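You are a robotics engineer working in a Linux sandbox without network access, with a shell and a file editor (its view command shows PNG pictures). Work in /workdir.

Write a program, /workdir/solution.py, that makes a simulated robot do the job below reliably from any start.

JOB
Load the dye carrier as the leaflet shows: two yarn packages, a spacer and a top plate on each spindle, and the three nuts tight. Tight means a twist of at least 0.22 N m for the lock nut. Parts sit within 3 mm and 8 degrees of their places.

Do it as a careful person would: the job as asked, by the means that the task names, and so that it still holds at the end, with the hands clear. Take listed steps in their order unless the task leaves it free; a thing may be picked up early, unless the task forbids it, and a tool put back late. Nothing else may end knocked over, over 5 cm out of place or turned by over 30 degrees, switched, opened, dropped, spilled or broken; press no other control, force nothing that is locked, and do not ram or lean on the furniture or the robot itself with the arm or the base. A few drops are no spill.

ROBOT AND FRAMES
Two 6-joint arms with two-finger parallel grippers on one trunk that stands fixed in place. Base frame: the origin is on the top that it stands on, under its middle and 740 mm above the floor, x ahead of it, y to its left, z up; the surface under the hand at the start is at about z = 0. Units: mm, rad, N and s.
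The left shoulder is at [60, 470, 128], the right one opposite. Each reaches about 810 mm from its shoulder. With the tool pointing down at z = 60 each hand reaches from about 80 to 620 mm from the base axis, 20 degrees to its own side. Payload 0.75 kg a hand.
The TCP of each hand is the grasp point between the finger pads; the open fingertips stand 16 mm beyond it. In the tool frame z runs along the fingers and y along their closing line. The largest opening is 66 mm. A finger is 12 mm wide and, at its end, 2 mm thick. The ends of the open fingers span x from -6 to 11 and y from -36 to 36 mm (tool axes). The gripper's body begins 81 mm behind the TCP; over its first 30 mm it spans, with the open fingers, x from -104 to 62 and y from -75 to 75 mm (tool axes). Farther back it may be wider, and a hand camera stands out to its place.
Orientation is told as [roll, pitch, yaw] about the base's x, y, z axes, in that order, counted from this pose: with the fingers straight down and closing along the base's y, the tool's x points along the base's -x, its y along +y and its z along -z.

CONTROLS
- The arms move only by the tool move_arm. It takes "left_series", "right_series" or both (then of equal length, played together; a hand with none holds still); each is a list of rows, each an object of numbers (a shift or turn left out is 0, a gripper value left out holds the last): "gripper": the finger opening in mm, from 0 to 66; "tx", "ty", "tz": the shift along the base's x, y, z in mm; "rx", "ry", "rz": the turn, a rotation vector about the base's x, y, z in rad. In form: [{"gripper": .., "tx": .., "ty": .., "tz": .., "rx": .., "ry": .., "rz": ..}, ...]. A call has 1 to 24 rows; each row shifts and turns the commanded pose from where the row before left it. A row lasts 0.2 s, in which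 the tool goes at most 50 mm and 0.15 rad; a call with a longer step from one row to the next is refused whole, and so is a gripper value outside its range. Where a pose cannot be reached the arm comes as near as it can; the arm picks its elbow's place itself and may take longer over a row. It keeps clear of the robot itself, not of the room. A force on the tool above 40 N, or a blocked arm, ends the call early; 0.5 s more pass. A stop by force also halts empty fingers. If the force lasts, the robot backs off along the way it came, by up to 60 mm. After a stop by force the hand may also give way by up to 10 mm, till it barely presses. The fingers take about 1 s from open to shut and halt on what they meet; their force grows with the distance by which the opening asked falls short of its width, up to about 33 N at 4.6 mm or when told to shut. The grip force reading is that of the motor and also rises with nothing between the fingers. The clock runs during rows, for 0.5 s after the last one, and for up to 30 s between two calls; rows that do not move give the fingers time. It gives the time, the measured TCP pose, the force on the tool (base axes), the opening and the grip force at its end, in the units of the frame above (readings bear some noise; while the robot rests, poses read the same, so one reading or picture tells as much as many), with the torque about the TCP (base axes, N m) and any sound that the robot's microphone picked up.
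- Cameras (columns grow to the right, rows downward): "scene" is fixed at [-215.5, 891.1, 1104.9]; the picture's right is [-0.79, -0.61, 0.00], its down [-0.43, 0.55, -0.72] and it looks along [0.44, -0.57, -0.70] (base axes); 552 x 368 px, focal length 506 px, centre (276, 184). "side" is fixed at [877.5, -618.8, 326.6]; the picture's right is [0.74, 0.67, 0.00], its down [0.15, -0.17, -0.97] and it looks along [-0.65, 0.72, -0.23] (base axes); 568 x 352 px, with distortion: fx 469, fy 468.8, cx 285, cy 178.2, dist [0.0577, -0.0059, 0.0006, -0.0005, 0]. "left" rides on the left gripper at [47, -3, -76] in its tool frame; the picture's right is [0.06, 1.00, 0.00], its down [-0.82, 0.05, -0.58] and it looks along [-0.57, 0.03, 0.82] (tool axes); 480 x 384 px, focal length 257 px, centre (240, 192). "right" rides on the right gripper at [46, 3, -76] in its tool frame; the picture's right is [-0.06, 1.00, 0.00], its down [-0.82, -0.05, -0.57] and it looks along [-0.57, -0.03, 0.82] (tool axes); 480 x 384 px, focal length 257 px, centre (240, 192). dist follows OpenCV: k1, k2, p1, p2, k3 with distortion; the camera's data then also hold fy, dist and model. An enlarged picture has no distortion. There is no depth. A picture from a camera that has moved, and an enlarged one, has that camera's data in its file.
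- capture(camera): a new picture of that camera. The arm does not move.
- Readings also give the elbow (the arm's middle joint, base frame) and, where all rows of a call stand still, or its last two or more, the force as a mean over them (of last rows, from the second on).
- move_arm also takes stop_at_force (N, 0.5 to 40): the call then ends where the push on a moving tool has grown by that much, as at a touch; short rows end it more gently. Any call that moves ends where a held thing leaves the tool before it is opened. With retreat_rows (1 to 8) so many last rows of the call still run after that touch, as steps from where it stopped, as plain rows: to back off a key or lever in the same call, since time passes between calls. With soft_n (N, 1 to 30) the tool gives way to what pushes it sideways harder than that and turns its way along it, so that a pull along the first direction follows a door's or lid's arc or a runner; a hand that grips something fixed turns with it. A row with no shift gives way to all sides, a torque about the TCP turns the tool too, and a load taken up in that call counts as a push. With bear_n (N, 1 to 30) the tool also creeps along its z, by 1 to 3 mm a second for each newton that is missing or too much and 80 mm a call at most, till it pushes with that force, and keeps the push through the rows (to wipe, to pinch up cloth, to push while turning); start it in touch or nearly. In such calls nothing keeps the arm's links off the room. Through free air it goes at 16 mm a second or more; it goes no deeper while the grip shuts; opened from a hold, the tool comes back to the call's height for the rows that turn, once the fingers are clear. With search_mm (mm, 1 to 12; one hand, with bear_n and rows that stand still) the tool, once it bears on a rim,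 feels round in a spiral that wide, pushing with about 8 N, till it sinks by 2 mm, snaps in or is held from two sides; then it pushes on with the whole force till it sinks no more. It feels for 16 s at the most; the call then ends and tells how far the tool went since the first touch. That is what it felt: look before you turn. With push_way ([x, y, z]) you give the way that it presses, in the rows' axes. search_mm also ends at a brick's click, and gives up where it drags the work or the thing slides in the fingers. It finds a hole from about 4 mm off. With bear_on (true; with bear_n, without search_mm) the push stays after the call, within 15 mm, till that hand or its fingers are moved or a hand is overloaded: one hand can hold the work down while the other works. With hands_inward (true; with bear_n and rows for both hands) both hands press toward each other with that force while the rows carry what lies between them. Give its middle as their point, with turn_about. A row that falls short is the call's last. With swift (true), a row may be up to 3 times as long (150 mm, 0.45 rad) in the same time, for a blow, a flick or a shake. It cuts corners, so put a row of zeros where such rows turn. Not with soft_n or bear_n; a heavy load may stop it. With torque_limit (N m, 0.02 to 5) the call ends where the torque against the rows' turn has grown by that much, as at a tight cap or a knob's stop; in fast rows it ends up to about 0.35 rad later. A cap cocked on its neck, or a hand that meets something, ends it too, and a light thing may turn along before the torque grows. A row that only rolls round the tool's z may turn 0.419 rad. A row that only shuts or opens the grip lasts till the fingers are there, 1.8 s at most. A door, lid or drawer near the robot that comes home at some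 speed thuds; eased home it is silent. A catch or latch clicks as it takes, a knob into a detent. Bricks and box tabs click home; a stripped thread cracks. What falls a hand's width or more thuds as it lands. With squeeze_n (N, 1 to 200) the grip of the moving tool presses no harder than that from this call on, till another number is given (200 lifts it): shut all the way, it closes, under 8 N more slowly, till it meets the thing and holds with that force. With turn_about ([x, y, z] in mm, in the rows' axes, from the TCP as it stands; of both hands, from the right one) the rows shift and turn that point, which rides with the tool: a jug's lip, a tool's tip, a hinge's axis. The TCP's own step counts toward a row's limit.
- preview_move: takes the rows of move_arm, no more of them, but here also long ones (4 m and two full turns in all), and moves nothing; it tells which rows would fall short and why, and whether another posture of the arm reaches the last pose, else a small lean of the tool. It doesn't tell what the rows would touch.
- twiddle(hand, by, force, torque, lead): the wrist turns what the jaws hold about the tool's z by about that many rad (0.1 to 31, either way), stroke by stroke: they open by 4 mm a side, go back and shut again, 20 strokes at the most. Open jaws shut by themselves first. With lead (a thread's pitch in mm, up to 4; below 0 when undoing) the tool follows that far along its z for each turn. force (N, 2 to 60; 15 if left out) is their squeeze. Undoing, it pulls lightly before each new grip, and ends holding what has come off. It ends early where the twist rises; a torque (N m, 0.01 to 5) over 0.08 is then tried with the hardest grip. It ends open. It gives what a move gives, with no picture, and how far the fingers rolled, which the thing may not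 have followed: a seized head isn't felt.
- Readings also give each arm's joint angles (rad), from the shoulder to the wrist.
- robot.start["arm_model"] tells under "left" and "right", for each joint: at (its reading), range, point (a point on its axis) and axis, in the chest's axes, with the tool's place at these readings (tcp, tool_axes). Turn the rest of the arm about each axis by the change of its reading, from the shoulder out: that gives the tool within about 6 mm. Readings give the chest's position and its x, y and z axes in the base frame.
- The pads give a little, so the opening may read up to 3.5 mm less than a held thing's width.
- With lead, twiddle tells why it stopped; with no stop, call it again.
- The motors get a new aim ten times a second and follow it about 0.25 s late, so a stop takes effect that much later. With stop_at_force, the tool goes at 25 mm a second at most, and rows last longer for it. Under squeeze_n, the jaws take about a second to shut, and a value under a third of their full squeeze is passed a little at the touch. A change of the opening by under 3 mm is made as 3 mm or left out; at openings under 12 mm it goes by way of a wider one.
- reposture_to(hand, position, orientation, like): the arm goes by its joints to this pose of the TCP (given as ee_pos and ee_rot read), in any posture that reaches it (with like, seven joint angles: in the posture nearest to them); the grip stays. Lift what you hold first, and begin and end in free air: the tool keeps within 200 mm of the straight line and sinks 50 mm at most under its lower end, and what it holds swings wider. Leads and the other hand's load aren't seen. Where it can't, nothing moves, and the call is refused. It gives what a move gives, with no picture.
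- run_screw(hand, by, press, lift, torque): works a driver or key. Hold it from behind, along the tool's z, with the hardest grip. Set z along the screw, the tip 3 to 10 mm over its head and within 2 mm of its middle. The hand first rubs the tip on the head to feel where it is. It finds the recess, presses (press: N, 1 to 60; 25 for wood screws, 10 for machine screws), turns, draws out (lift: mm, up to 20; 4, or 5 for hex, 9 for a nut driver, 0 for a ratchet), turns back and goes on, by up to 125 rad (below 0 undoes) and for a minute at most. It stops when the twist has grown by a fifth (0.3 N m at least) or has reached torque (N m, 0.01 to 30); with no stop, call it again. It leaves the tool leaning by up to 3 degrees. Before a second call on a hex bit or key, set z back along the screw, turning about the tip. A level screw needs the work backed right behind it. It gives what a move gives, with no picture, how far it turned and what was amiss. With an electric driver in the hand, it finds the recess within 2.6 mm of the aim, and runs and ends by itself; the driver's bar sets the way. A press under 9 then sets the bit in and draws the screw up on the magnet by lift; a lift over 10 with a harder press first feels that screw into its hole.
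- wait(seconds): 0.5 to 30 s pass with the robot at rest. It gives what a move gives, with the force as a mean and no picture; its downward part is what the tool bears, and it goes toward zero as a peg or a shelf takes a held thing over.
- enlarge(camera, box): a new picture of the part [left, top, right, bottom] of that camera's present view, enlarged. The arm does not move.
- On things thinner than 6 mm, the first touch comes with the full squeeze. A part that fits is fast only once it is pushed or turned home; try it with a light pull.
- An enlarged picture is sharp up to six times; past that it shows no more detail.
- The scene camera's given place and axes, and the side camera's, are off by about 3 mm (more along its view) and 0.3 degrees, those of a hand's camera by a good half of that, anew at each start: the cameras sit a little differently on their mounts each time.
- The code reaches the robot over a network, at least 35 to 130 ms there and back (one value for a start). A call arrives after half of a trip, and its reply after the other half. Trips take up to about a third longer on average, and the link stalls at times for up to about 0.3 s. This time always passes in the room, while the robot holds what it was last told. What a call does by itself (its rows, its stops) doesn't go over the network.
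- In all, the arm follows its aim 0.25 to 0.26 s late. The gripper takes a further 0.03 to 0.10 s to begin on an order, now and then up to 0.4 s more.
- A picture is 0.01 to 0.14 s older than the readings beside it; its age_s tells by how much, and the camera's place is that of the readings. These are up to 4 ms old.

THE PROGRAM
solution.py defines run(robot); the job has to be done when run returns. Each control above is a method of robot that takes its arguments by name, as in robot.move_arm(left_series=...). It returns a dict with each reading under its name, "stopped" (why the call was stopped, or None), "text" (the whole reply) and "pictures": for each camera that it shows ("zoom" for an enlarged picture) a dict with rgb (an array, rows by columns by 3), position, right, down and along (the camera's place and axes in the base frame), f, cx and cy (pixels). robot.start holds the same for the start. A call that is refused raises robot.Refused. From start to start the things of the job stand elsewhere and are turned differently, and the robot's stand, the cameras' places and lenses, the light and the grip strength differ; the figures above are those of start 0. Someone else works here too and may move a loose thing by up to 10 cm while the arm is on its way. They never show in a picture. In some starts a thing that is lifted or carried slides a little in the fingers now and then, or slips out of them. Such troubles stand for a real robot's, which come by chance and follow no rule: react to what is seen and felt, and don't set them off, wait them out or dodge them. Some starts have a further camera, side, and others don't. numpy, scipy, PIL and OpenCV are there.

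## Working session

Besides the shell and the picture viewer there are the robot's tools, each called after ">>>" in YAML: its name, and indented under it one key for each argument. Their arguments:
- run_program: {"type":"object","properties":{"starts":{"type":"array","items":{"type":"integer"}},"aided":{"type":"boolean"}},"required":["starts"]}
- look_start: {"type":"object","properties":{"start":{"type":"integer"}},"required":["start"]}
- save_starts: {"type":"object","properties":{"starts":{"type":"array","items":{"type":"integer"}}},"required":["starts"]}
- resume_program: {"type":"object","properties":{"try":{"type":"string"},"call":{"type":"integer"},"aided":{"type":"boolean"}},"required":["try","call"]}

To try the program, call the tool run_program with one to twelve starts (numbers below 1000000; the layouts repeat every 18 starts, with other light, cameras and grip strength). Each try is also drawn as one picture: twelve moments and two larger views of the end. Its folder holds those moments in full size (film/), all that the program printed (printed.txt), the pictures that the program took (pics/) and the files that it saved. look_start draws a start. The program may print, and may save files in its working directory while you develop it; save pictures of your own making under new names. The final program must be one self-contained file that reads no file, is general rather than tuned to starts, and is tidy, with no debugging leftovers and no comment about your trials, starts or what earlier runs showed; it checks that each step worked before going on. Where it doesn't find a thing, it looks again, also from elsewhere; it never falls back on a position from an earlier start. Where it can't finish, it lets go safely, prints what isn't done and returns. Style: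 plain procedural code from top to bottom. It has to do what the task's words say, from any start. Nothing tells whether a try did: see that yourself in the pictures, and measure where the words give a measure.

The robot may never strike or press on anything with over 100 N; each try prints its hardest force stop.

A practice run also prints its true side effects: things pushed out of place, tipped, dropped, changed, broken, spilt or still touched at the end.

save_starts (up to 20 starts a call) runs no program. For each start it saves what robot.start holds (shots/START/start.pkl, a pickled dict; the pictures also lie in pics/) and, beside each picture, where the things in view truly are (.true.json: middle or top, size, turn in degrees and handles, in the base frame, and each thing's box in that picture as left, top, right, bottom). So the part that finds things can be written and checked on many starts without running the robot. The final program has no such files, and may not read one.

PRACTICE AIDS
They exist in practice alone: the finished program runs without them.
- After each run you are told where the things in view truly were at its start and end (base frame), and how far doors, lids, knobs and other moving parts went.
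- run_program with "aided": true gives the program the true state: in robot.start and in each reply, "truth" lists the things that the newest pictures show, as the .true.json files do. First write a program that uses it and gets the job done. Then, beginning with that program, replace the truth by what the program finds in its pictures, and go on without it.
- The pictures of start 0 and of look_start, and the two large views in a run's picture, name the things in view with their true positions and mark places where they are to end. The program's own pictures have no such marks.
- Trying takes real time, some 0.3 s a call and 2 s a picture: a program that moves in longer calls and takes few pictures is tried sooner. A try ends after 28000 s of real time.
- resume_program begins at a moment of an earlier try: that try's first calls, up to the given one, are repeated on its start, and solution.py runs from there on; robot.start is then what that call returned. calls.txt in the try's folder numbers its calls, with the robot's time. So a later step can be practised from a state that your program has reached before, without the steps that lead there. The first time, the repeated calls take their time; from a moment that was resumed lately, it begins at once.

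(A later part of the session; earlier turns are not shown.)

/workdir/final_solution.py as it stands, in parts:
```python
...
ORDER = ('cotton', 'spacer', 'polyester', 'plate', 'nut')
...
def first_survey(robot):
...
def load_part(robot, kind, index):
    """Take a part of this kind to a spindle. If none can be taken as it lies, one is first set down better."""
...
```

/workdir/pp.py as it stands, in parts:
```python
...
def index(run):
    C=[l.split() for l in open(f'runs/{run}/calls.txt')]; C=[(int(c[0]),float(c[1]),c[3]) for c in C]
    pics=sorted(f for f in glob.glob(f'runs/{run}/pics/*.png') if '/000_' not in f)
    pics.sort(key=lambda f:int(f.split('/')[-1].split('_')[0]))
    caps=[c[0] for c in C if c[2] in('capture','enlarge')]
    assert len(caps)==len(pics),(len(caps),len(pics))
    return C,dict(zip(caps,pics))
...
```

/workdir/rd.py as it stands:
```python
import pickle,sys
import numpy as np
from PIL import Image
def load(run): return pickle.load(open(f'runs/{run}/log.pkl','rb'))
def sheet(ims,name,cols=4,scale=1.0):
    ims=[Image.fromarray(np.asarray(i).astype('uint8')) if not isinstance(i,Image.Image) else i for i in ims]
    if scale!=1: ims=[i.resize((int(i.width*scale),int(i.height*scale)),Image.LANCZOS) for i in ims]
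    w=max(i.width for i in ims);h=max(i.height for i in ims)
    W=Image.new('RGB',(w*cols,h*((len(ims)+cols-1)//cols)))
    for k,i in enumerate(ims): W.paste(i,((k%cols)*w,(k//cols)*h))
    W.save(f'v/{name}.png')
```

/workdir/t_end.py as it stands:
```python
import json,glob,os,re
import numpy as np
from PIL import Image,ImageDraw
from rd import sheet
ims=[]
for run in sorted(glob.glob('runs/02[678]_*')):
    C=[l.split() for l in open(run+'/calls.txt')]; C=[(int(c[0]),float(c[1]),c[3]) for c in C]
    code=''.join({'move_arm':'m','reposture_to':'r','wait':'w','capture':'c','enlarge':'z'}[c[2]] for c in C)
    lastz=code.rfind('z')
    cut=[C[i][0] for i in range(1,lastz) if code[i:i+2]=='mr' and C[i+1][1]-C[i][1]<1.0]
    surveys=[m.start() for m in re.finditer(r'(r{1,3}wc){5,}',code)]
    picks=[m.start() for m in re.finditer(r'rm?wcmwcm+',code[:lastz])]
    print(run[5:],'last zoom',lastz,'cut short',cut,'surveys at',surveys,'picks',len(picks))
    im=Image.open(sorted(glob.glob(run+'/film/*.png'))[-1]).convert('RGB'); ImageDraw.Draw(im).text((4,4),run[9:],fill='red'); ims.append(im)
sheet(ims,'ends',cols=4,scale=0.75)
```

View /workdir/runs/032_start50012/film.png

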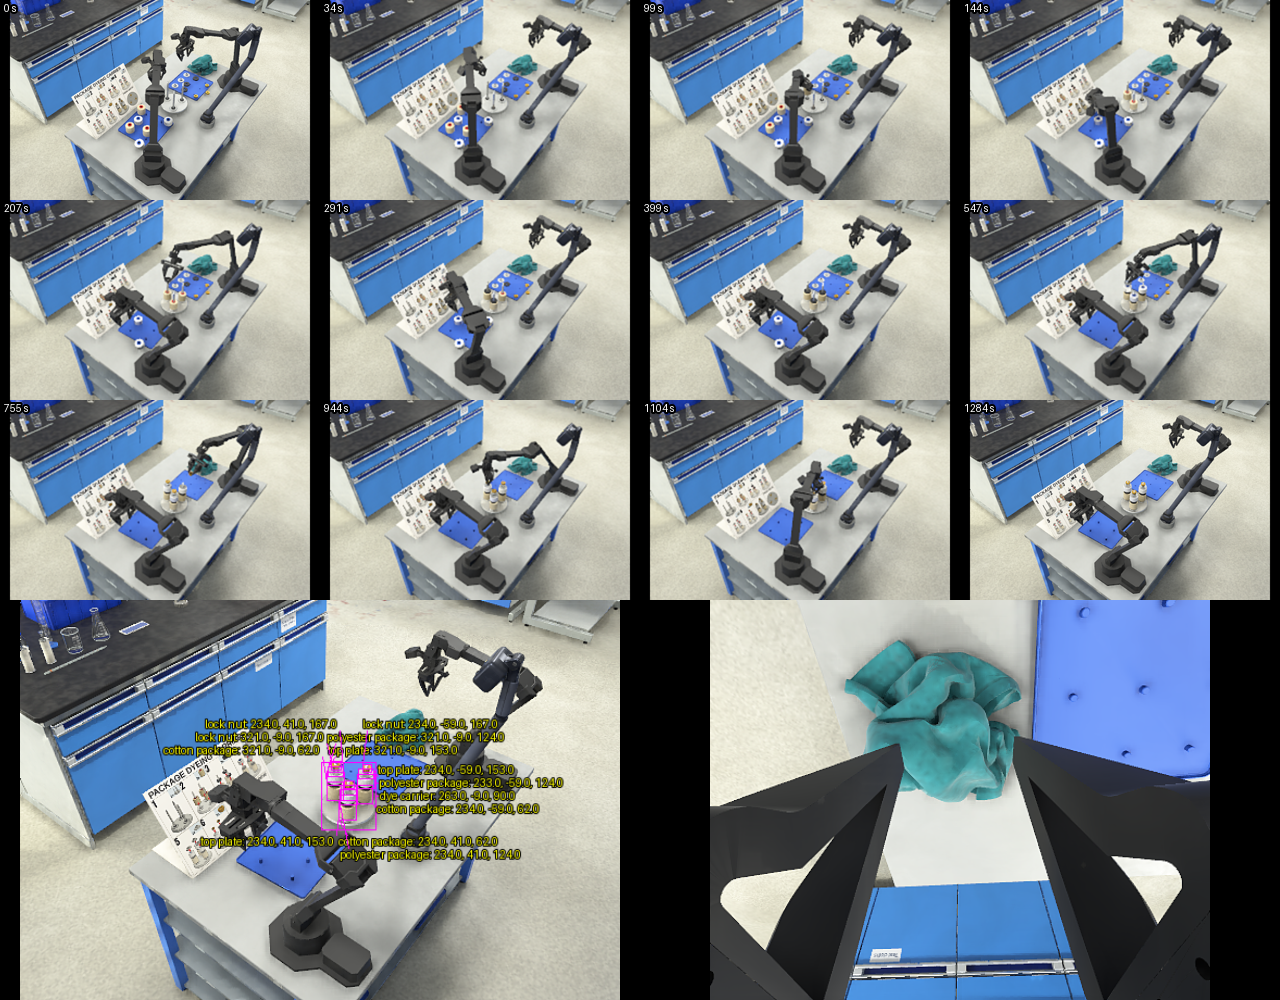

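```bash
cd /workdir; export PYTHONPATH=$PYTHONPATH:/workdir; sed -i "s#runs/02\[678\]_\*#runs/03[2-9]_*#" t_end.py; python3 t_end.py; awk '{printf "%s:%s(%.1f) ", $1, substr($4,1,1), $2-p; p=$2}' runs/032_start50012/calls.txt | fold -w 250 | head -50; ls runs/032_start50012/pics | head -5; ls runs/032_start50012/pics | wc -l
```

```text
032_start20016 last zoom 571 cut short [] surveys at [4, 437] picks 16
032_start30010 last zoom 495 cut short [] surveys at [4] picks 15
032_start40002 last zoom 495 cut short [] surveys at [4] picks 15
032_start50012 last zoom 562 cut short [] surveys at [4, 196] picks 16
1:w(1.1) 2:c(0.0) 3:w(1.2) 4:c(0.1) 5:r(2.1) 6:r(1.5) 7:w(1.1) 8:c(0.0) 9:r(1.5) 10:w(1.0) 11:c(0.1) 12:r(1.3) 13:w(1.1) 14:c(0.0) 15:r(1.9) 16:w(1.0) 17:c(0.0) 18:r(1.8) 19:w(1.0) 20:c(0.1) 21:r(1.6) 22:w(1.0) 23:c(0.1) 24:r(2.9) 25:r(1.5) 26:w(1.0)
 27:c(0.1) 28:r(1.5) 29:w(1.0) 30:c(0.0) 31:r(1.4) 32:w(1.1) 33:c(0.0) 34:r(1.9) 35:w(1.1) 36:c(0.0) 37:r(1.7) 38:w(1.1) 39:c(0.0) 40:r(1.6) 41:w(1.0) 42:c(0.1) 43:r(31.5) 44:w(1.0) 45:c(0.1) 46:m(1.9) 47:w(1.1) 48:c(0.0) 49:m(2.0) 50:m(1.5) 51:m(1.9
) 52:w(1.1) 53:c(0.0) 54:r(2.7) 55:w(1.0) 56:c(0.1) 57:m(2.8) 58:w(1.0) 59:e(0.1) 60:m(2.1) 61:w(1.0) 62:e(0.0) 63:m(2.1) 64:w(1.1) 65:c(0.0) 66:m(3.5) 67:m(1.0) 68:m(1.7) 69:w(1.0) 70:c(0.1) 71:r(4.5) 72:w(1.0) 73:c(0.0) 74:m(2.0) 75:w(1.1) 76:c(0.0
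) 77:m(2.1) 78:m(1.5) 79:m(1.9) 80:w(1.1) 81:c(0.0) 82:r(2.4) 83:w(1.1) 84:c(0.0) 85:m(2.8) 86:w(1.1) 87:e(0.0) 88:m(2.2) 89:w(1.1) 90:c(0.0) 91:m(3.4) 92:m(1.0) 93:m(1.8) 94:w(1.1) 95:c(0.0) 96:r(3.4) 97:r(1.5) 98:w(1.0) 99:c(0.1) 100:m(1.8) 101:w(1
.1) 102:c(0.0) 103:m(2.2) 104:m(1.5) 105:m(1.9) 106:w(1.1) 107:c(0.0) 108:r(1.4) 109:r(1.4) 110:w(1.1) 111:c(0.0) 112:m(4.1) 113:w(1.0) 114:e(0.1) 115:m(2.0) 116:w(1.0) 117:e(0.1) 118:m(1.9) 119:w(1.1) 120:e(0.0) 121:m(2.1) 122:w(1.0) 123:c(0.1) 124:
m(3.4) 125:m(1.0) 126:m(1.7) 127:w(1.0) 128:c(0.1) 129:r(9.0) 130:r(2.0) 131:w(1.1) 132:c(0.0) 133:m(1.8) 134:w(1.0) 135:c(0.0) 136:m(2.5) 137:m(1.6) 138:m(2.0) 139:w(1.0) 140:c(0.1) 141:r(1.8) 142:w(1.1) 143:c(0.0) 144:m(3.5) 145:w(1.0) 146:e(0.1) 1
47:m(2.3) 148:w(1.0) 149:e(0.1) 150:m(2.2) 151:w(1.1) 152:e(0.0) 153:m(2.6) 154:w(1.1) 155:e(0.0) 156:m(2.3) 157:w(1.1) 158:c(0.0) 159:m(2.7) 160:m(1.0) 161:m(1.7) 162:w(1.1) 163:c(0.0) 164:r(4.9) 165:m(1.0) 166:w(1.0) 167:c(0.0) 168:m(1.8) 169:w(1.1
) 170:c(0.0) 171:m(2.2) 172:m(1.5) 173:m(1.9) 174:w(1.1) 175:c(0.0) 176:r(2.7) 177:w(1.1) 178:c(0.0) 179:m(3.3) 180:w(1.1) 181:e(0.0) 182:m(2.2) 183:w(1.0) 184:e(0.1) 185:m(2.7) 186:w(1.0) 187:e(0.1) 188:m(2.4) 189:w(1.0) 190:c(0.1) 191:m(2.8) 192:m(
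0.9) 193:m(1.7) 194:w(1.1) 195:c(0.0) 196:m(1.5) 197:r(2.1) 198:w(1.1) 199:c(0.0) 200:r(1.5) 201:w(1.0) 202:c(0.1) 203:r(1.2) 204:w(1.0) 205:c(0.1) 206:r(1.7) 207:w(1.1) 208:c(0.0) 209:r(1.7) 210:w(1.1) 211:c(0.0) 212:r(1.5) 213:w(1.1) 214:c(0.0) 215
:r(2.8) 216:r(1.3) 217:w(1.1) 218:c(0.1) 219:r(1.5) 220:w(1.1) 221:c(0.0) 222:r(1.3) 223:w(1.1) 224:c(0.0) 225:r(1.9) 226:w(1.1) 227:c(0.0) 228:r(1.8) 229:w(1.1) 230:c(0.0) 231:r(1.7) 232:w(1.0) 233:c(0.1) 234:r(32.6) 235:r(2.1) 236:w(1.0) 237:c(0.1)
 238:m(1.8) 239:w(1.0) 240:c(0.1) 241:m(2.4) 242:m(1.0) 243:m(1.3) 244:m(1.0) 245:m(1.3) 246:m(1.0) 247:m(1.5) 248:r(3.6) 249:w(1.1) 250:c(0.0) 251:m(1.8) 252:w(1.1) 253:c(0.0) 254:m(2.2) 255:m(1.4) 256:m(1.9) 257:w(1.1) 258:c(0.0) 259:r(2.6) 260:r(0
.7) 261:r(1.9) 262:r(2.5) 263:w(1.0) 264:c(0.1) 265:m(3.8) 266:w(1.0) 267:e(0.1) 268:m(2.5) 269:w(1.1) 270:e(0.0) 271:m(2.3) 272:w(1.0) 273:c(0.1) 274:m(2.7) 275:m(1.0) 276:m(1.7) 277:w(1.1) 278:c(0.0) 279:r(3.4) 280:r(2.0) 281:w(1.1) 282:c(0.0) 283:
m(1.9) 284:w(1.1) 285:c(0.0) 286:m(2.0) 287:m(1.6) 288:m(2.0) 289:w(1.0) 290:c(0.1) 291:r(1.8) 292:w(1.1) 293:c(0.0) 294:m(3.1) 295:w(1.0) 296:e(0.0) 297:m(2.1) 298:w(1.1) 299:e(0.0) 300:m(2.0) 301:w(1.0) 302:e(0.1) 303:m(2.3) 304:w(1.1) 305:c(0.0) 3
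06:m(2.7) 307:m(1.8) 308:m(1.7) 309:w(1.1) 310:c(0.0) 311:r(2.5) 312:r(2.4) 313:w(1.0) 314:c(0.1) 315:m(1.9) 316:w(1.0) 317:c(0.1) 318:m(2.3) 319:m(1.6) 320:m(2.0) 321:w(1.0) 322:c(0.1) 323:r(2.6) 324:w(1.0) 325:c(0.1) 326:m(3.1) 327:w(1.1) 328:e(0.0
) 329:m(2.1) 330:w(1.0) 331:e(0.1) 332:m(1.9) 333:w(1.1) 334:e(0.0) 335:m(2.3) 336:w(1.0) 337:e(0.0) 338:m(2.3) 339:w(1.1) 340:c(0.0) 341:m(2.9) 342:m(1.3) 343:m(1.6) 344:w(1.0) 345:c(0.1) 346:r(4.5) 347:w(1.0) 348:c(0.1) 349:m(1.7) 350:w(1.0) 351:c(
0.1) 352:m(2.1) 353:m(1.4) 354:m(1.9) 355:w(1.1) 356:c(0.0) 357:r(2.9) 358:w(1.1) 359:c(0.0) 360:m(4.4) 361:w(1.1) 362:e(0.0) 363:m(2.0) 364:w(1.1) 365:c(0.0) 366:m(2.8) 367:m(0.9) 368:m(1.8) 369:w(1.0) 370:c(0.1) 371:r(6.0) 372:r(2.1) 373:m(1.0) 374
:w(1.0) 375:c(0.0) 376:m(1.9) 377:w(1.0) 378:c(0.1) 379:m(2.5) 380:m(1.0) 381:m(1.9) 382:w(1.1) 383:c(0.0) 384:r(1.7) 385:w(1.1) 386:c(0.0) 387:m(3.4) 388:w(1.0) 389:e(0.1) 390:m(2.1) 391:w(1.1) 392:e(0.0) 393:m(2.4) 394:w(1.0) 395:c(0.1) 396:m(1.7) 
397:m(1.0) 398:m(1.3) 399:w(1.1) 400:c(0.0) 401:r(3.6) 402:r(3.4) 403:m(1.6) 404:w(1.0) 405:c(0.0) 406:m(1.8) 407:w(1.0) 408:c(0.1) 409:m(2.7) 410:m(0.9) 411:m(2.0) 412:w(1.0) 413:c(0.1) 414:r(2.2) 415:m(5.5) 416:m(4.7) 417:w(1.1) 418:c(0.0) 419:m(4.
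8) 420:w(1.0) 421:e(0.1) 422:m(2.1) 423:w(1.0) 424:e(0.1) 425:m(2.2) 426:w(1.0) 427:e(0.1) 428:m(2.2) 429:w(1.1) 430:c(0.0) 431:m(1.8) 432:m(0.9) 433:m(1.4) 434:w(1.0) 435:c(0.1) 436:r(4.5) 437:r(3.4) 438:m(1.2) 439:w(1.0) 440:c(0.1) 441:m(1.7) 442:w
(1.1) 443:c(0.0) 444:m(2.4) 445:m(1.1) 446:m(2.0) 447:w(1.0) 448:c(0.1) 449:r(3.6) 450:w(1.1) 451:c(0.0) 452:m(3.1) 453:w(1.0) 454:e(0.1) 455:m(2.1) 456:w(1.0) 457:e(0.1) 458:m(2.2) 459:w(1.0) 460:e(0.1) 461:m(2.1) 462:w(1.0) 463:c(0.0) 464:m(1.9) 46
5:m(1.1) 466:m(1.3) 467:w(1.1) 468:c(0.1) 469:r(3.6) 470:r(2.2) 471:m(1.2) 472:w(1.0) 473:c(0.1) 474:m(1.7) 475:w(1.1) 476:c(0.0) 477:m(2.4) 478:m(0.9) 479:m(1.9) 480:w(1.1) 481:c(0.0) 482:r(1.3) 483:r(2.0) 484:w(1.1) 485:c(0.0) 486:m(3.3) 487:w(1.1)
 488:e(0.0) 489:m(2.3) 490:w(1.0) 491:e(0.1) 492:m(2.2) 493:w(1.1) 494:e(0.0) 495:m(2.1) 496:w(1.1) 497:c(0.0) 498:m(1.2) 499:m(0.9) 500:w(1.0) 501:c(0.1) 502:r(3.9) 503:r(2.7) 504:m(1.2) 505:w(1.0) 506:c(0.1) 507:m(1.9) 508:w(1.0) 509:c(0.1) 510:m(2
.3) 511:m(1.5) 512:m(1.9) 513:w(1.1) 514:c(0.0) 515:r(2.2) 516:r(2.6) 517:w(1.0) 518:c(0.0) 519:m(4.1) 520:w(1.0) 521:e(0.1) 522:m(2.4) 523:w(1.0) 524:e(0.1) 525:m(2.2) 526:w(1.0) 527:e(0.1) 528:m(2.1) 529:w(1.0) 530:e(0.1) 531:m(2.0) 532:w(1.1) 533:
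c(0.0) 534:m(1.2) 535:m(1.0) 536:w(1.0) 537:c(0.0) 538:r(3.0) 539:r(2.3) 540:r(1.2) 541:m(1.2) 542:w(1.1) 543:c(0.0) 544:m(1.7) 545:w(1.1) 546:c(0.0) 547:m(2.5) 548:m(1.1) 549:m(2.0) 550:w(1.0) 551:c(0.1) 552:r(2.5) 553:w(1.1) 554:c(0.0) 555:m(4.4) 5
56:w(1.0) 557:e(0.1) 558:m(2.0) 559:w(1.0) 560:e(0.1) 561:m(2.2) 562:w(1.0) 563:e(0.0) 564:m(2.3) 565:w(1.0) 566:c(0.0) 567:m(2.1) 568:m(0.9) 569:w(1.1) 570:c(0.0) 571:r(4.5) 572:r(4.9) 573:m(1.0) 574:w(1.0) 575:c(0.1) 576:m(2.4) 577:w(1.1) 578:c(0.0
) 579:m(3.0) 580:w(1.0) 581:c(0.0) 582:m(8.9) 583:m(4.2) 584:w(1.0) 585:c(0.1) 586:m(5.3) 587:m(4.2) 588:w(1.1) 589:c(0.0) 590:m(5.2) 591:m(4.2) 592:w(1.0) 593:c(0.1) 594:m(8.4) 595:m(4.1) 596:w(1.1) 597:c(0.0) 598:m(7.7) 599:m(4.1) 600:w(1.1) 601:c(
0.0) 602:m(8.3) 603:m(4.2) 604:w(1.1) 605:c(0.0) 606:m(6.4) 607:m(0.8) 608:m(0.7) 609:m(0.8) 610:m(0.9) 611:m(0.8) 612:m(0.8) 613:m(0.7) 614:m(0.8) 615:m(0.7) 616:m(0.9) 617:m(0.7) 618:m(0.8) 619:m(0.7) 620:m(0.7) 621:m(0.8) 622:m(0.8) 623:m(0.7) 624
:m(0.7) 625:m(0.8) 626:m(4.2) 627:w(1.1) 628:c(0.0) 629:m(6.2) 630:m(0.9) 631:m(0.8) 632:m(0.7) 633:m(0.8) 634:m(0.7) 635:m(0.7) 636:m(0.9) 637:m(0.7) 638:m(1.1) 639:m(0.8) 640:m(0.8) 641:m(1.7) 642:w(1.0) 643:c(0.1) 644:m(3.8) 645:m(0.8) 646:m(0.7) 
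647:m(0.8) 648:m(0.7) 649:m(0.8) 650:m(0.7) 651:m(0.7) 652:m(0.8) 653:m(1.3) 654:w(1.1) 655:c(0.0) 656:m(2.3) 657:m(0.7) 658:m(0.8) 659:m(0.7) 660:m(0.8) 661:m(0.7) 662:m(0.8) 663:m(0.7) 664:m(0.7) 665:m(1.8) 666:w(1.0) 667:c(0.1) 668:m(4.8) 669:m(0.
7) 670:m(0.7) 671:m(0.8) 672:m(0.7) 673:m(0.8) 674:m(0.7) 675:m(0.7) 676:m(0.8) 677:m(1.5) 678:w(1.1) 679:c(0.1) 680:m(2.1) 681:m(0.8) 682:m(0.8) 683:m(0.7) 684:m(0.7) 685:m(0.8) 686:m(0.7) 687:m(0.8) 688:m(0.7) 689:m(1.4) 690:w(1.0) 691:c(0.0) 692:m
(4.6) 693:m(0.7) 694:m(0.8) 695:m(0.7) 696:m(0.8) 697:m(0.7) 698:m(0.8) 699:m(0.7) 700:m(0.8) 701:m(1.3) 702:w(1.1) 703:c(0.0) 704:m(3.4) 705:m(0.8) 706:m(0.7) 707:m(0.7) 708:m(0.8) 709:m(0.9) 710:m(0.7) 711:m(0.8) 712:m(0.9) 713:m(1.4) 714:r(4.4) 71
5:r(2.9) 716:m(0.8) 717:w(1.0) 718:c(0.0) 719:m(2.2) 720:w(1.0) 721:c(0.0) 722:m(2.2) 723:w(1.0) 724:c(0.1) 725:m(8.0) 726:m(4.1) 727:w(1.1) 728:c(0.0) 729:m(5.0) 730:m(4.2) 731:w(1.0) 732:c(0.1) 733:m(6.8) 734:m(4.4) 735:w(1.1) 736:c(0.0) 737:m(7.5)
 738:m(4.1) 739:w(1.0) 740:c(0.1) 741:m(8.0) 742:m(4.2) 743:w(1.0) 744:c(0.0) 745:m(6.4) 746:m(4.2) 747:w(1.0) 748:c(0.1) 749:m(4.7) 750:m(0.8) 751:m(0.7) 752:m(0.8) 753:m(0.7) 754:m(0.8) 755:m(0.8) 756:m(0.7) 757:m(0.8) 758:m(0.7) 759:m(0.8) 760:m(0
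.7) 761:m(0.7) 762:m(0.8) 763:m(0.9) 764:m(0.8) 765:m(0.7) 766:m(0.9) 767:m(0.7) 768:m(0.9) 769:m(4.3) 770:w(1.0) 771:c(0.1) 772:m(4.0) 773:m(0.7) 774:m(0.8) 775:m(0.7) 776:m(0.8) 777:m(0.7) 778:m(0.8) 779:m(0.7) 780:m(0.7) 781:m(0.8) 782:m(0.7) 783:
m(1.6) 784:w(1.0) 785:c(0.1) 786:m(3.9) 787:m(0.7) 788:m(0.7) 789:m(0.8) 790:m(0.7) 791:m(0.8) 792:m(0.7) 793:m(0.8) 794:m(0.7) 795:m(0.9) 796:m(1.4) 797:r(3.7) 798:r(2.9) 799:m(1.1) 800:w(1.0) 801:c(0.1) 802:m(2.6) 803:w(1.1) 804:c(0.0) 805:m(2.4) 8
06:w(1.1) 807:c(0.0) 808:m(5.3) 809:m(4.3) 810:w(1.0) 811:c(0.1) 812:m(7.5) 813:m(4.1) 814:w(1.1) 815:c(0.0) 816:m(7.5) 817:m(4.1) 818:w(1.1) 819:c(0.0) 820:m(7.9) 821:m(4.2) 822:w(1.0) 823:c(0.1) 824:m(6.7) 825:m(4.1) 826:w(1.1) 827:c(0.0) 828:m(7.8
) 829:m(4.1) 830:w(1.1) 831:c(0.0) 832:m(4.9) 833:m(0.8) 834:m(0.7) 835:m(0.7) 836:m(0.9) 837:m(0.9) 838:m(0.8) 839:m(0.7) 840:m(0.8) 841:m(0.7) 842:m(0.8) 843:m(1.5) 844:w(1.1) 845:c(0.0) 846:m(6.0) 847:m(0.7) 848:m(0.7) 849:m(0.9) 850:m(0.7) 851:m(
0.8) 852:m(0.7) 853:m(0.7) 854:m(0.8) 855:m(1.3) 856:w(1.1) 857:c(0.0) 858:m(5.4) 859:m(0.8) 860:m(0.7) 861:m(0.7) 862:m(0.8) 863:m(0.7) 864:m(0.9) 865:m(0.7) 866:m(0.8) 867:m(1.3) 868:w(1.0) 869:c(0.1) 870:m(2.5) 871:m(0.7) 872:m(0.7) 873:m(0.8) 874
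:m(0.7) 875:m(0.9) 876:m(0.8) 877:m(0.8) 878:m(0.9) 879:m(1.5) 880:w(1.1) 881:c(0.0) 882:m(5.8) 883:m(0.8) 884:m(0.8) 885:m(0.8) 886:m(0.7) 887:m(1.0) 888:m(1.3) 889:r(2.1) 000_left.json
000_left.png
000_right.json
000_right.png
000_scene.json
406
```

```bash
cd /workdir; export PYTHONPATH=$PYTHONPATH:/workdir; cat rd.py; cat > t_pics.py <<'E'
import sys,glob,json
from PIL import Image,ImageDraw
from rd import sheet
import numpy as np
run='runs/'+sys.argv[1]
C=[l.split() for l in open(run+'/calls.txt')]
pc=[int(c[0]) for c in C if c[3] in('capture','enlarge')]
F=[f for f in sorted(glob.glob(run+'/pics/*.png')) if not f.split('/')[-1].startswith('000')]
print(len(pc),len(F),F[:3])
ims=[]
for a in sys.argv[2:]:
    f=F[pc.index(int(a))];im=Image.open(f).convert('RGB');j=json.load(open(f[:-3]+'json'))
    print(a,f.split('/')[-1],np.round(j['position']),np.round(j['along'],2))
    ImageDraw.Draw(im).text((4,4),a,fill='red');ims.append(im)
sheet(ims,'pics',cols=4)
E
python3 t_pics.py 032_start50012 187 190 195 237 240 250 253 258 264 267 273 278
```

```text
import pickle,sys
import numpy as np
from PIL import Image
def load(run): return pickle.load(open(f'runs/{run}/log.pkl','rb'))
def sheet(ims,name,cols=4,scale=1.0):
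    ims=[Image.fromarray(np.asarray(i).astype('uint8')) if not isinstance(i,Image.Image) else i for i in ims]
    if scale!=1: ims=[i.resize((int(i.width*scale),int(i.height*scale)),Image.LANCZOS) for i in ims]
    w=max(i.width for i in ims);h=max(i.height for i in ims)
    W=Image.new('RGB',(w*cols,h*((len(ims)+cols-1)//cols)))
    for k,i in enumerate(ims): W.paste(i,((k%cols)*w,(k//cols)*h))
    W.save(f'v/{name}.png')
199 199 ['runs/032_start50012/pics/002_left.png', 'runs/032_start50012/pics/004_right.png', 'runs/032_start50012/pics/009_right.png']
187 214_zoom.png [247.  34. 306.] [-0.09 -0.07 -0.99]
190 218_right.png [248.  34. 287.] [-0.09 -0.07 -0.99]
195 223_right.png [250.  34. 311.] [-0.1  -0.07 -0.99]
237 268_right.png [ 286. -220.  192.] [-0.12  0.09 -0.99]
240 271_right.png [ 312. -246.  138.] [-0.12  0.09 -0.99]
250 282_right.png [ 278. -248.  186.] [-0.15  0.03 -0.99]
253 285_right.png [ 312. -252.  134.] [-0.14  0.02 -0.99]
258 290_right.png [ 313. -249.  197.] [-0.14  0.03 -0.99]
264 297_right.png [ 280. -118.  330.] [-0.02  0.01 -1.  ]
267 300_zoom.png [239. -66. 305.] [ 0.01 -0.02 -1.  ]
273 306_right.png [240. -63. 283.] [ 0.   -0.08 -1.  ]
278 311_right.png [241. -66. 315.] [-0.01 -0.07 -1.  ]
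```

View /workdir/v/pics.png

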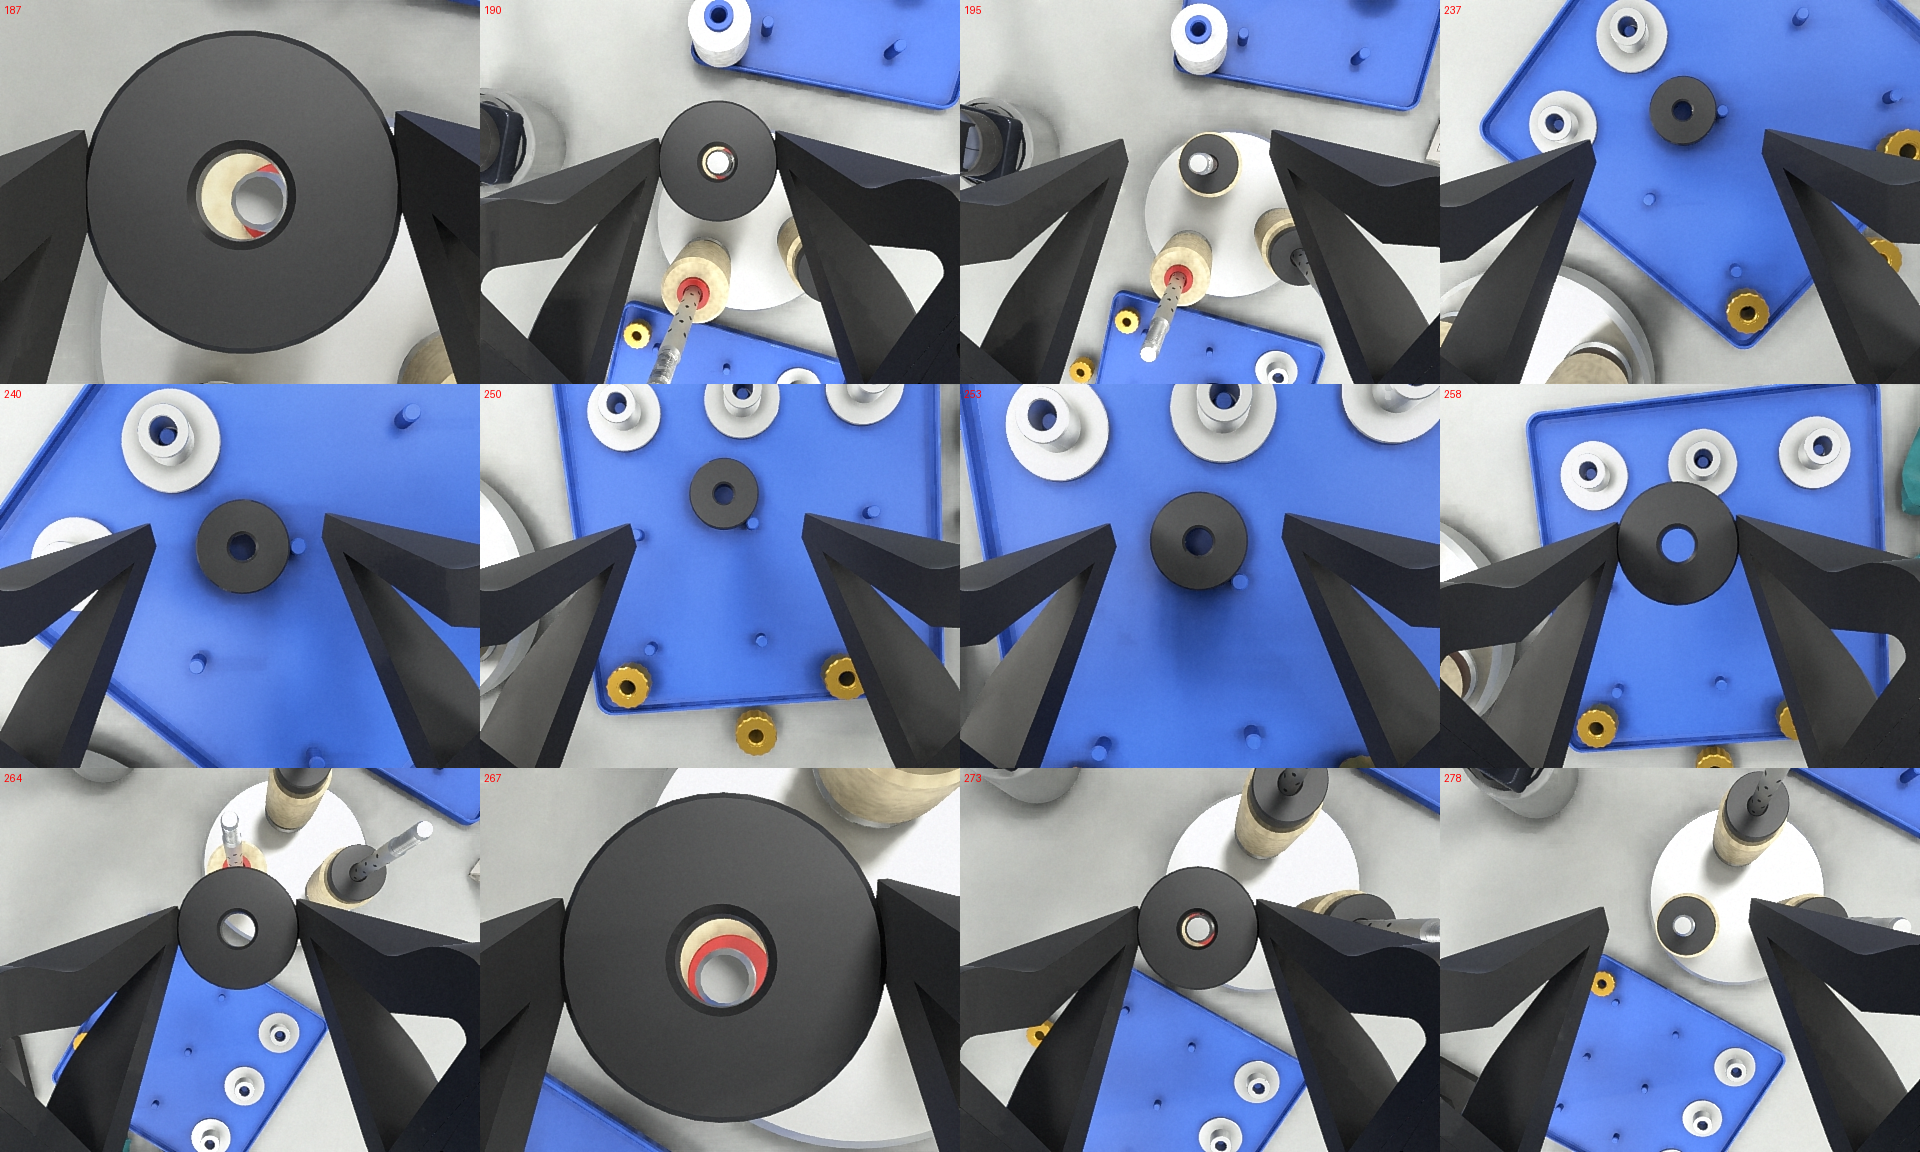

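```bash
cd /workdir; cat src/x_log.py; cat > src/x_short.py <<'E'


def do_job(robot):
    if not first_survey(robot):
        return
    for kind in ORDER[:2]:
        for index in range(3):
            if not load_part(robot, kind, index):
                return
E
./build.sh x_short.py; grep -n "note(" src/p1_arm.py src/p2_plan.py
```

```text
import time, pickle, copy, traceback
np.set_printoptions(suppress=True,linewidth=250,precision=2)
class Log:
    def __init__(s,robot):
        s.r=robot; s.log=[('start',{},robot.start)]; s.start=robot.start; s.Refused=robot.Refused; s.t=0; s.states={}
    def __getattr__(s,n):
        def f(**k):
            r=getattr(s.r,n)(**k); s.log.append((n,k,r)); s.t=r.get('t') or s.t
            for h in ARM:
                if h+'_ft_force' in r: ARM[h]['force']=np.array(r[h+'_ft_force'])
            if n=='capture': s.states[len(s.log)-1]=copy.deepcopy((ARM,WORLD))
            return r
        return f
    def save(s):
        pickle.dump(s.log,open('log.pkl','wb'));pickle.dump(s.states,open('states.pkl','wb'))
LOG=[]
def note(*a):
    print('%3d %3.0f'%(len(LOG[0].log)-1,LOG[0].t) if LOG else '',*['%.2f'%x if isinstance(x,(float,np.floating)) else x for x in a],flush=True,file=LOG[1])
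def truth(robot):
    for n,k,r in robot.log[::-1]:
        if 'truth' in r: return [(t['name'][:4],t['centre'],t['yaw']) for t in r['truth'] if 'carrier' in t['name'] or ('nut' in t['name'] and t['centre'][2]>100)]
real_run=run
def run(robot):
    robot=Log(robot);LOG[:]=[robot,open('notes.txt','w')]
    try: real_run(robot)
    except Exception: traceback.print_exc(file=__import__('sys').stdout)
    finally: robot.save();print('cpu',round(time.process_time()))
src/p1_arm.py:207:        note('STOP', hand, reply['stopped'], [line for line in reply['text'].split('\n') if 'reach' in line])
src/p1_arm.py:211:            note('refused to stay')
src/p1_arm.py:259:        note('refused', hand, arm['joints'], command)
src/p1_arm.py:299:    note('  creep', (true_joints(hand) - q) * 1e3, tool_pose(hand)[0] - tcp)
src/p2_plan.py:344:    if best[0] > 30: note('travel', hand, len(best[1]), best[0])
```

>>> run_program:
  starts: [50012]
  aided: true

```text
start 50012: the program ran to its end; ended at 350 s after 246 calls; force stops 0; side effects: none; picture: runs/033_start50012/film.png
truly, at the start (base frame, mm): dye carrier middle [262.0, -9.0, 90.0], turned -90.0 degrees; cotton package middle [338.0, 351.0, 35.0], turned -87.0 degrees; spacer middle [290.0, -177.0, 10.0], turned -88.0 degrees; polyester package middle [215.0, 403.0, 25.0], turned 142.0 degrees; top plate middle [372.0, -174.0, 12.0], turned -88.0 degrees; cotton package middle [239.0, 306.0, 35.0], turned 144.0 degrees; spacer middle [312.0, -238.0, 10.0], turned 94.0 degrees; polyester package middle [343.0, 268.0, 27.0], turned -87.0 degrees; top plate middle [374.0, -254.0, 12.0], turned -88.0 degrees; cotton package middle [385.0, 189.0, 35.0], turned 160.0 degrees; spacer middle [295.0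, -337.0, 10.0], turned -88.0 degrees; polyester package middle [189.0, 158.0, 28.0], turned 92.0 degrees; top plate middle [377.0, -334.0, 12.0], turned -88.0 degrees; lock nut middle [185.0, -164.0, 13.0], turned -141.0 degrees; lock nut middle [141.0, -253.0, 8.0], turned -78.0 degrees; lock nut middle [184.0, -314.0, 13.0], turned 137.0 degrees
truly, at the end (base frame, mm): dye carrier middle [261.0, -9.0, 90.0], turned -89.0 degrees; cotton package middle [231.0, 41.0, 62.0], turned -108.0 degrees; spacer middle [319.0, -8.0, 97.0], turned -90.0 degrees; polyester package middle [215.0, 403.0, 24.0], turned 142.0 degrees; top plate middle [370.0, -177.0, 12.0], turned -88.0 degrees; cotton package middle [319.0, -8.0, 62.0], turned 120.0 degrees; spacer middle [233.0, -60.0, 97.0], turned 178.0 degrees; polyester package middle [343.0, 268.0, 27.0], turned -87.0 degrees; top plate middle [373.0, -257.0, 12.0], turned -88.0 degrees; cotton package middle [233.0, -59.0, 62.0], turned 120.0 degrees; spacer middle [231.0, 41.0, 97.0], turned 173.0 degrees; polyester package middle [189.0, 158.0, 28.0], turned 92.0 degrees; top plate middle [375.0, -337.0, 12.0], turned -88.0 degrees; lock nut middle [183.0, -166.0, 13.0], turned -141.0 degrees; lock nut middle [141.0, -253.0, 8.0], turned -78.0 degrees; lock nut middle [182.0, -316.0, 13.0], turned 137.0 degrees
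Not done: 3 x polyester not loaded, 3 x plate not loaded, 3 x nut not loaded, 3 x nut not tightened
cpu 144
```

```bash
cd /workdir; cp solution_v9.py solution.py; grep -n -v -e ' flat ' -e ' seen ' -e ' neck ' -e creep runs/033_start50012/notes.txt | cut -c1-200 | tail -75
```

```text
134:146 211   width 44.80
135:149 214   fit spacer [ 289.99 -171.72   98.78] [ 0.04 -0.01  1.  ] 0.65 1.00
136:149 214  pick done
137:149 214  release 5.01 1.69 111
138:152 217   fit spacer [324.55 -64.62 221.51] [-0.01  0.    1.  ] 0.70 1.00
139:152 217   carrier [-1.31 -0.39  0.  ] 0.54 0.43
141:155 222   fit spacer [316.91  -4.67 199.94] [-0.03  0.03  1.  ] 0.56 1.00
142:155 222   tip [ 0.6  -0.56  0.95] 0.70 1.00
143:155 222   miss [-0.19  1.05  9.94] 2.43
145:158 225   fit spacer [318.13  -6.76 197.46] [ 0.05 -0.02  1.  ] 0.57 0.98
146:158 225   tip [ 0.96 -0.25 -0.98] 0.62 1.00
147:158 225   miss [-0.73 -0.32  7.47] 3.12
148:159 228   entry [-1.11 -0.18  1.68] [1.2 1.3 1.6]
149:161 229   fit spacer [317.54  -7.01 178.03] [ 0.05 -0.04  1.  ] 0.66 1.00
150:161 229   entry [-1.31 -0.3   0.06]
151:162 232   low [0.72 1.23 1.43] [1.6 0.8 2.7] 44.80
152:166 235   carrier [-0.25  0.17  0.  ] -0.24 0.48
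153:166 235   fit spacer [317.73  -5.76 102.69] [-0.02  0.13  0.99] 0.56 1.00
154:166 235 LOAD spacer 1 9.50 right [ 296.53 -336.66   14.89] 30.00 3.80 False
156:170 244   fit spacer [ 297.04 -336.06   15.06] [-0. -0.  1.] 0.58 1.00
158:173 247   fit spacer [ 297.25 -335.89   14.82] [0. 0. 1.] 0.59 1.00
159:174 249   at [ 0.03 -0.71 -0.81]
160:175 251   width 44.00
161:178 254   fit spacer [ 298.62 -335.25   99.96] [ 0.02 -0.    1.  ] 0.64 1.00
162:178 254  pick done
163:178 254  release 6.82 2.02 116
164:181 258   fit spacer [255.87  -8.57 205.61] [0.03 0.04 1.  ] 0.71 1.00
165:181 258   carrier [-0.96  0.35  0.  ] 0.30 0.42
167:184 263   fit spacer [229.04  39.74 208.04] [ 0.02 -0.03  1.  ] 0.57 0.99
168:184 263   tip [ 0.13 -0.33  0.5 ] 0.66 1.00
169:184 263   miss [ 0.33 -1.05 18.04] 2.01
171:187 267   fit spacer [228.17  40.33 203.33] [-0.06  0.02  1.  ] 0.58 1.00
172:187 267   tip [ 0.13 -0.11  2.07] 0.63 1.00
173:187 267   miss [ 0.11 -0.89 13.35] 3.67
174:188 270   entry [-0.18 -0.87 -0.1 ] [-0.1  2.1  1.4]
175:190 270   fit spacer [228.51  40.18 178.06] [-0.03  0.03  1.  ] 0.72 0.98
176:190 270   entry [ 0.12 -1.08  0.07]
177:191 273   low [-0.31  0.96  2.53] [0.1 1.9 1.7] 44.00
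178:195 277   carrier [ 1.02 -0.72  0.  ] -0.23 0.49
179:195 277   fit spacer [229.66  40.94 103.37] [-0.01 -0.06  1.  ] 0.64 1.00
180:195 277 LOAD spacer 2 8.86 right [ 313.2  -238.04   14.72] 30.00 5.50 False
182:201 288   fit spacer [ 314.54 -237.11   14.38] [0. 0. 1.] 0.60 1.00
184:204 292   fit spacer [ 314.46 -236.67   14.9 ] [ 0. -0.  1.] 0.54 1.00
185:205 294   at [-0.71  0.76  4.49]
186:207 296   at [0.7  1.38 4.54]
187:209 298   at [-0.72  1.74  4.99]
188:211 301  pick again
189:211 301 LOAD spacer 2 10.84 right [ 314.46 -236.67   14.9 ] 30.00 0.00 False
191:214 306   fit spacer [ 313.54 -237.23   14.53] [0. 0. 1.] 0.63 1.00
193:217 310   fit spacer [ 314.05 -237.4    14.15] [0. 0. 1.] 0.59 1.00
194:218 312   at [-0.08 -0.55 -1.3 ]
195:219 313   width 44.80
196:222 316   fit spacer [ 315.17 -236.41  104.  ] [ 0.02 -0.    1.  ] 0.63 1.00
197:222 316  pick done
198:222 316  release 3.20 1.35 111
199:225 322   fit spacer [ 221.06 -116.62  226.56] [ 0.02 -0.04  1.  ] 0.64 1.00
200:225 322   carrier [-0.95  1.87  0.  ] 0.07 0.51
202:228 326   fit spacer [234.17 -57.99 195.16] [0.02 0.04 1.  ] 0.55 0.99
203:228 326   tip [-0.1  -0.29  0.56] 0.64 0.91
204:228 326   miss [1.91 0.12 5.17] 2.48
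206:231 330   fit spacer [232.08 -59.26 197.2 ] [ 0.   -0.01  1.  ] 0.54 1.00
207:231 330   tip [ 0.93 -0.27  0.26] 0.63 1.00
208:231 330   miss [-0.9  -0.39  7.2 ] 0.66
210:234 333   fit spacer [234.01 -59.55 198.18] [-0.01  0.01  1.  ] 0.55 1.00
211:234 333   tip [ 0.03 -0.12  0.71] 0.60 1.00
212:234 333   miss [ 1.1  -0.76  8.18] 0.72
214:237 336   fit spacer [232.16 -57.86 198.7 ] [-0.01  0.01  1.  ] 0.54 1.00
215:237 336   tip [-0.65  0.44 -0.16] 0.61 1.00
216:237 336   miss [-0.06  0.46  8.7 ] 1.07
217:238 339   entry [ 1.74 -0.4  -0.35] [0.2 0.8 3.2]
218:240 340   fit spacer [233.36 -59.   177.79] [-0.08 -0.01  1.  ] 0.64 1.00
219:240 340   entry [ 1.8  -0.51 -0.17]
220:241 343   low [-1.1   1.36  3.01] [-2.1  0.6  3.2] 44.40
221:245 347   carrier [ 0.87 -0.31  0.  ] -0.15 0.55
222:245 347   fit spacer [232.47 -58.53 103.39] [0.01 0.12 0.99] 0.55 1.00
```

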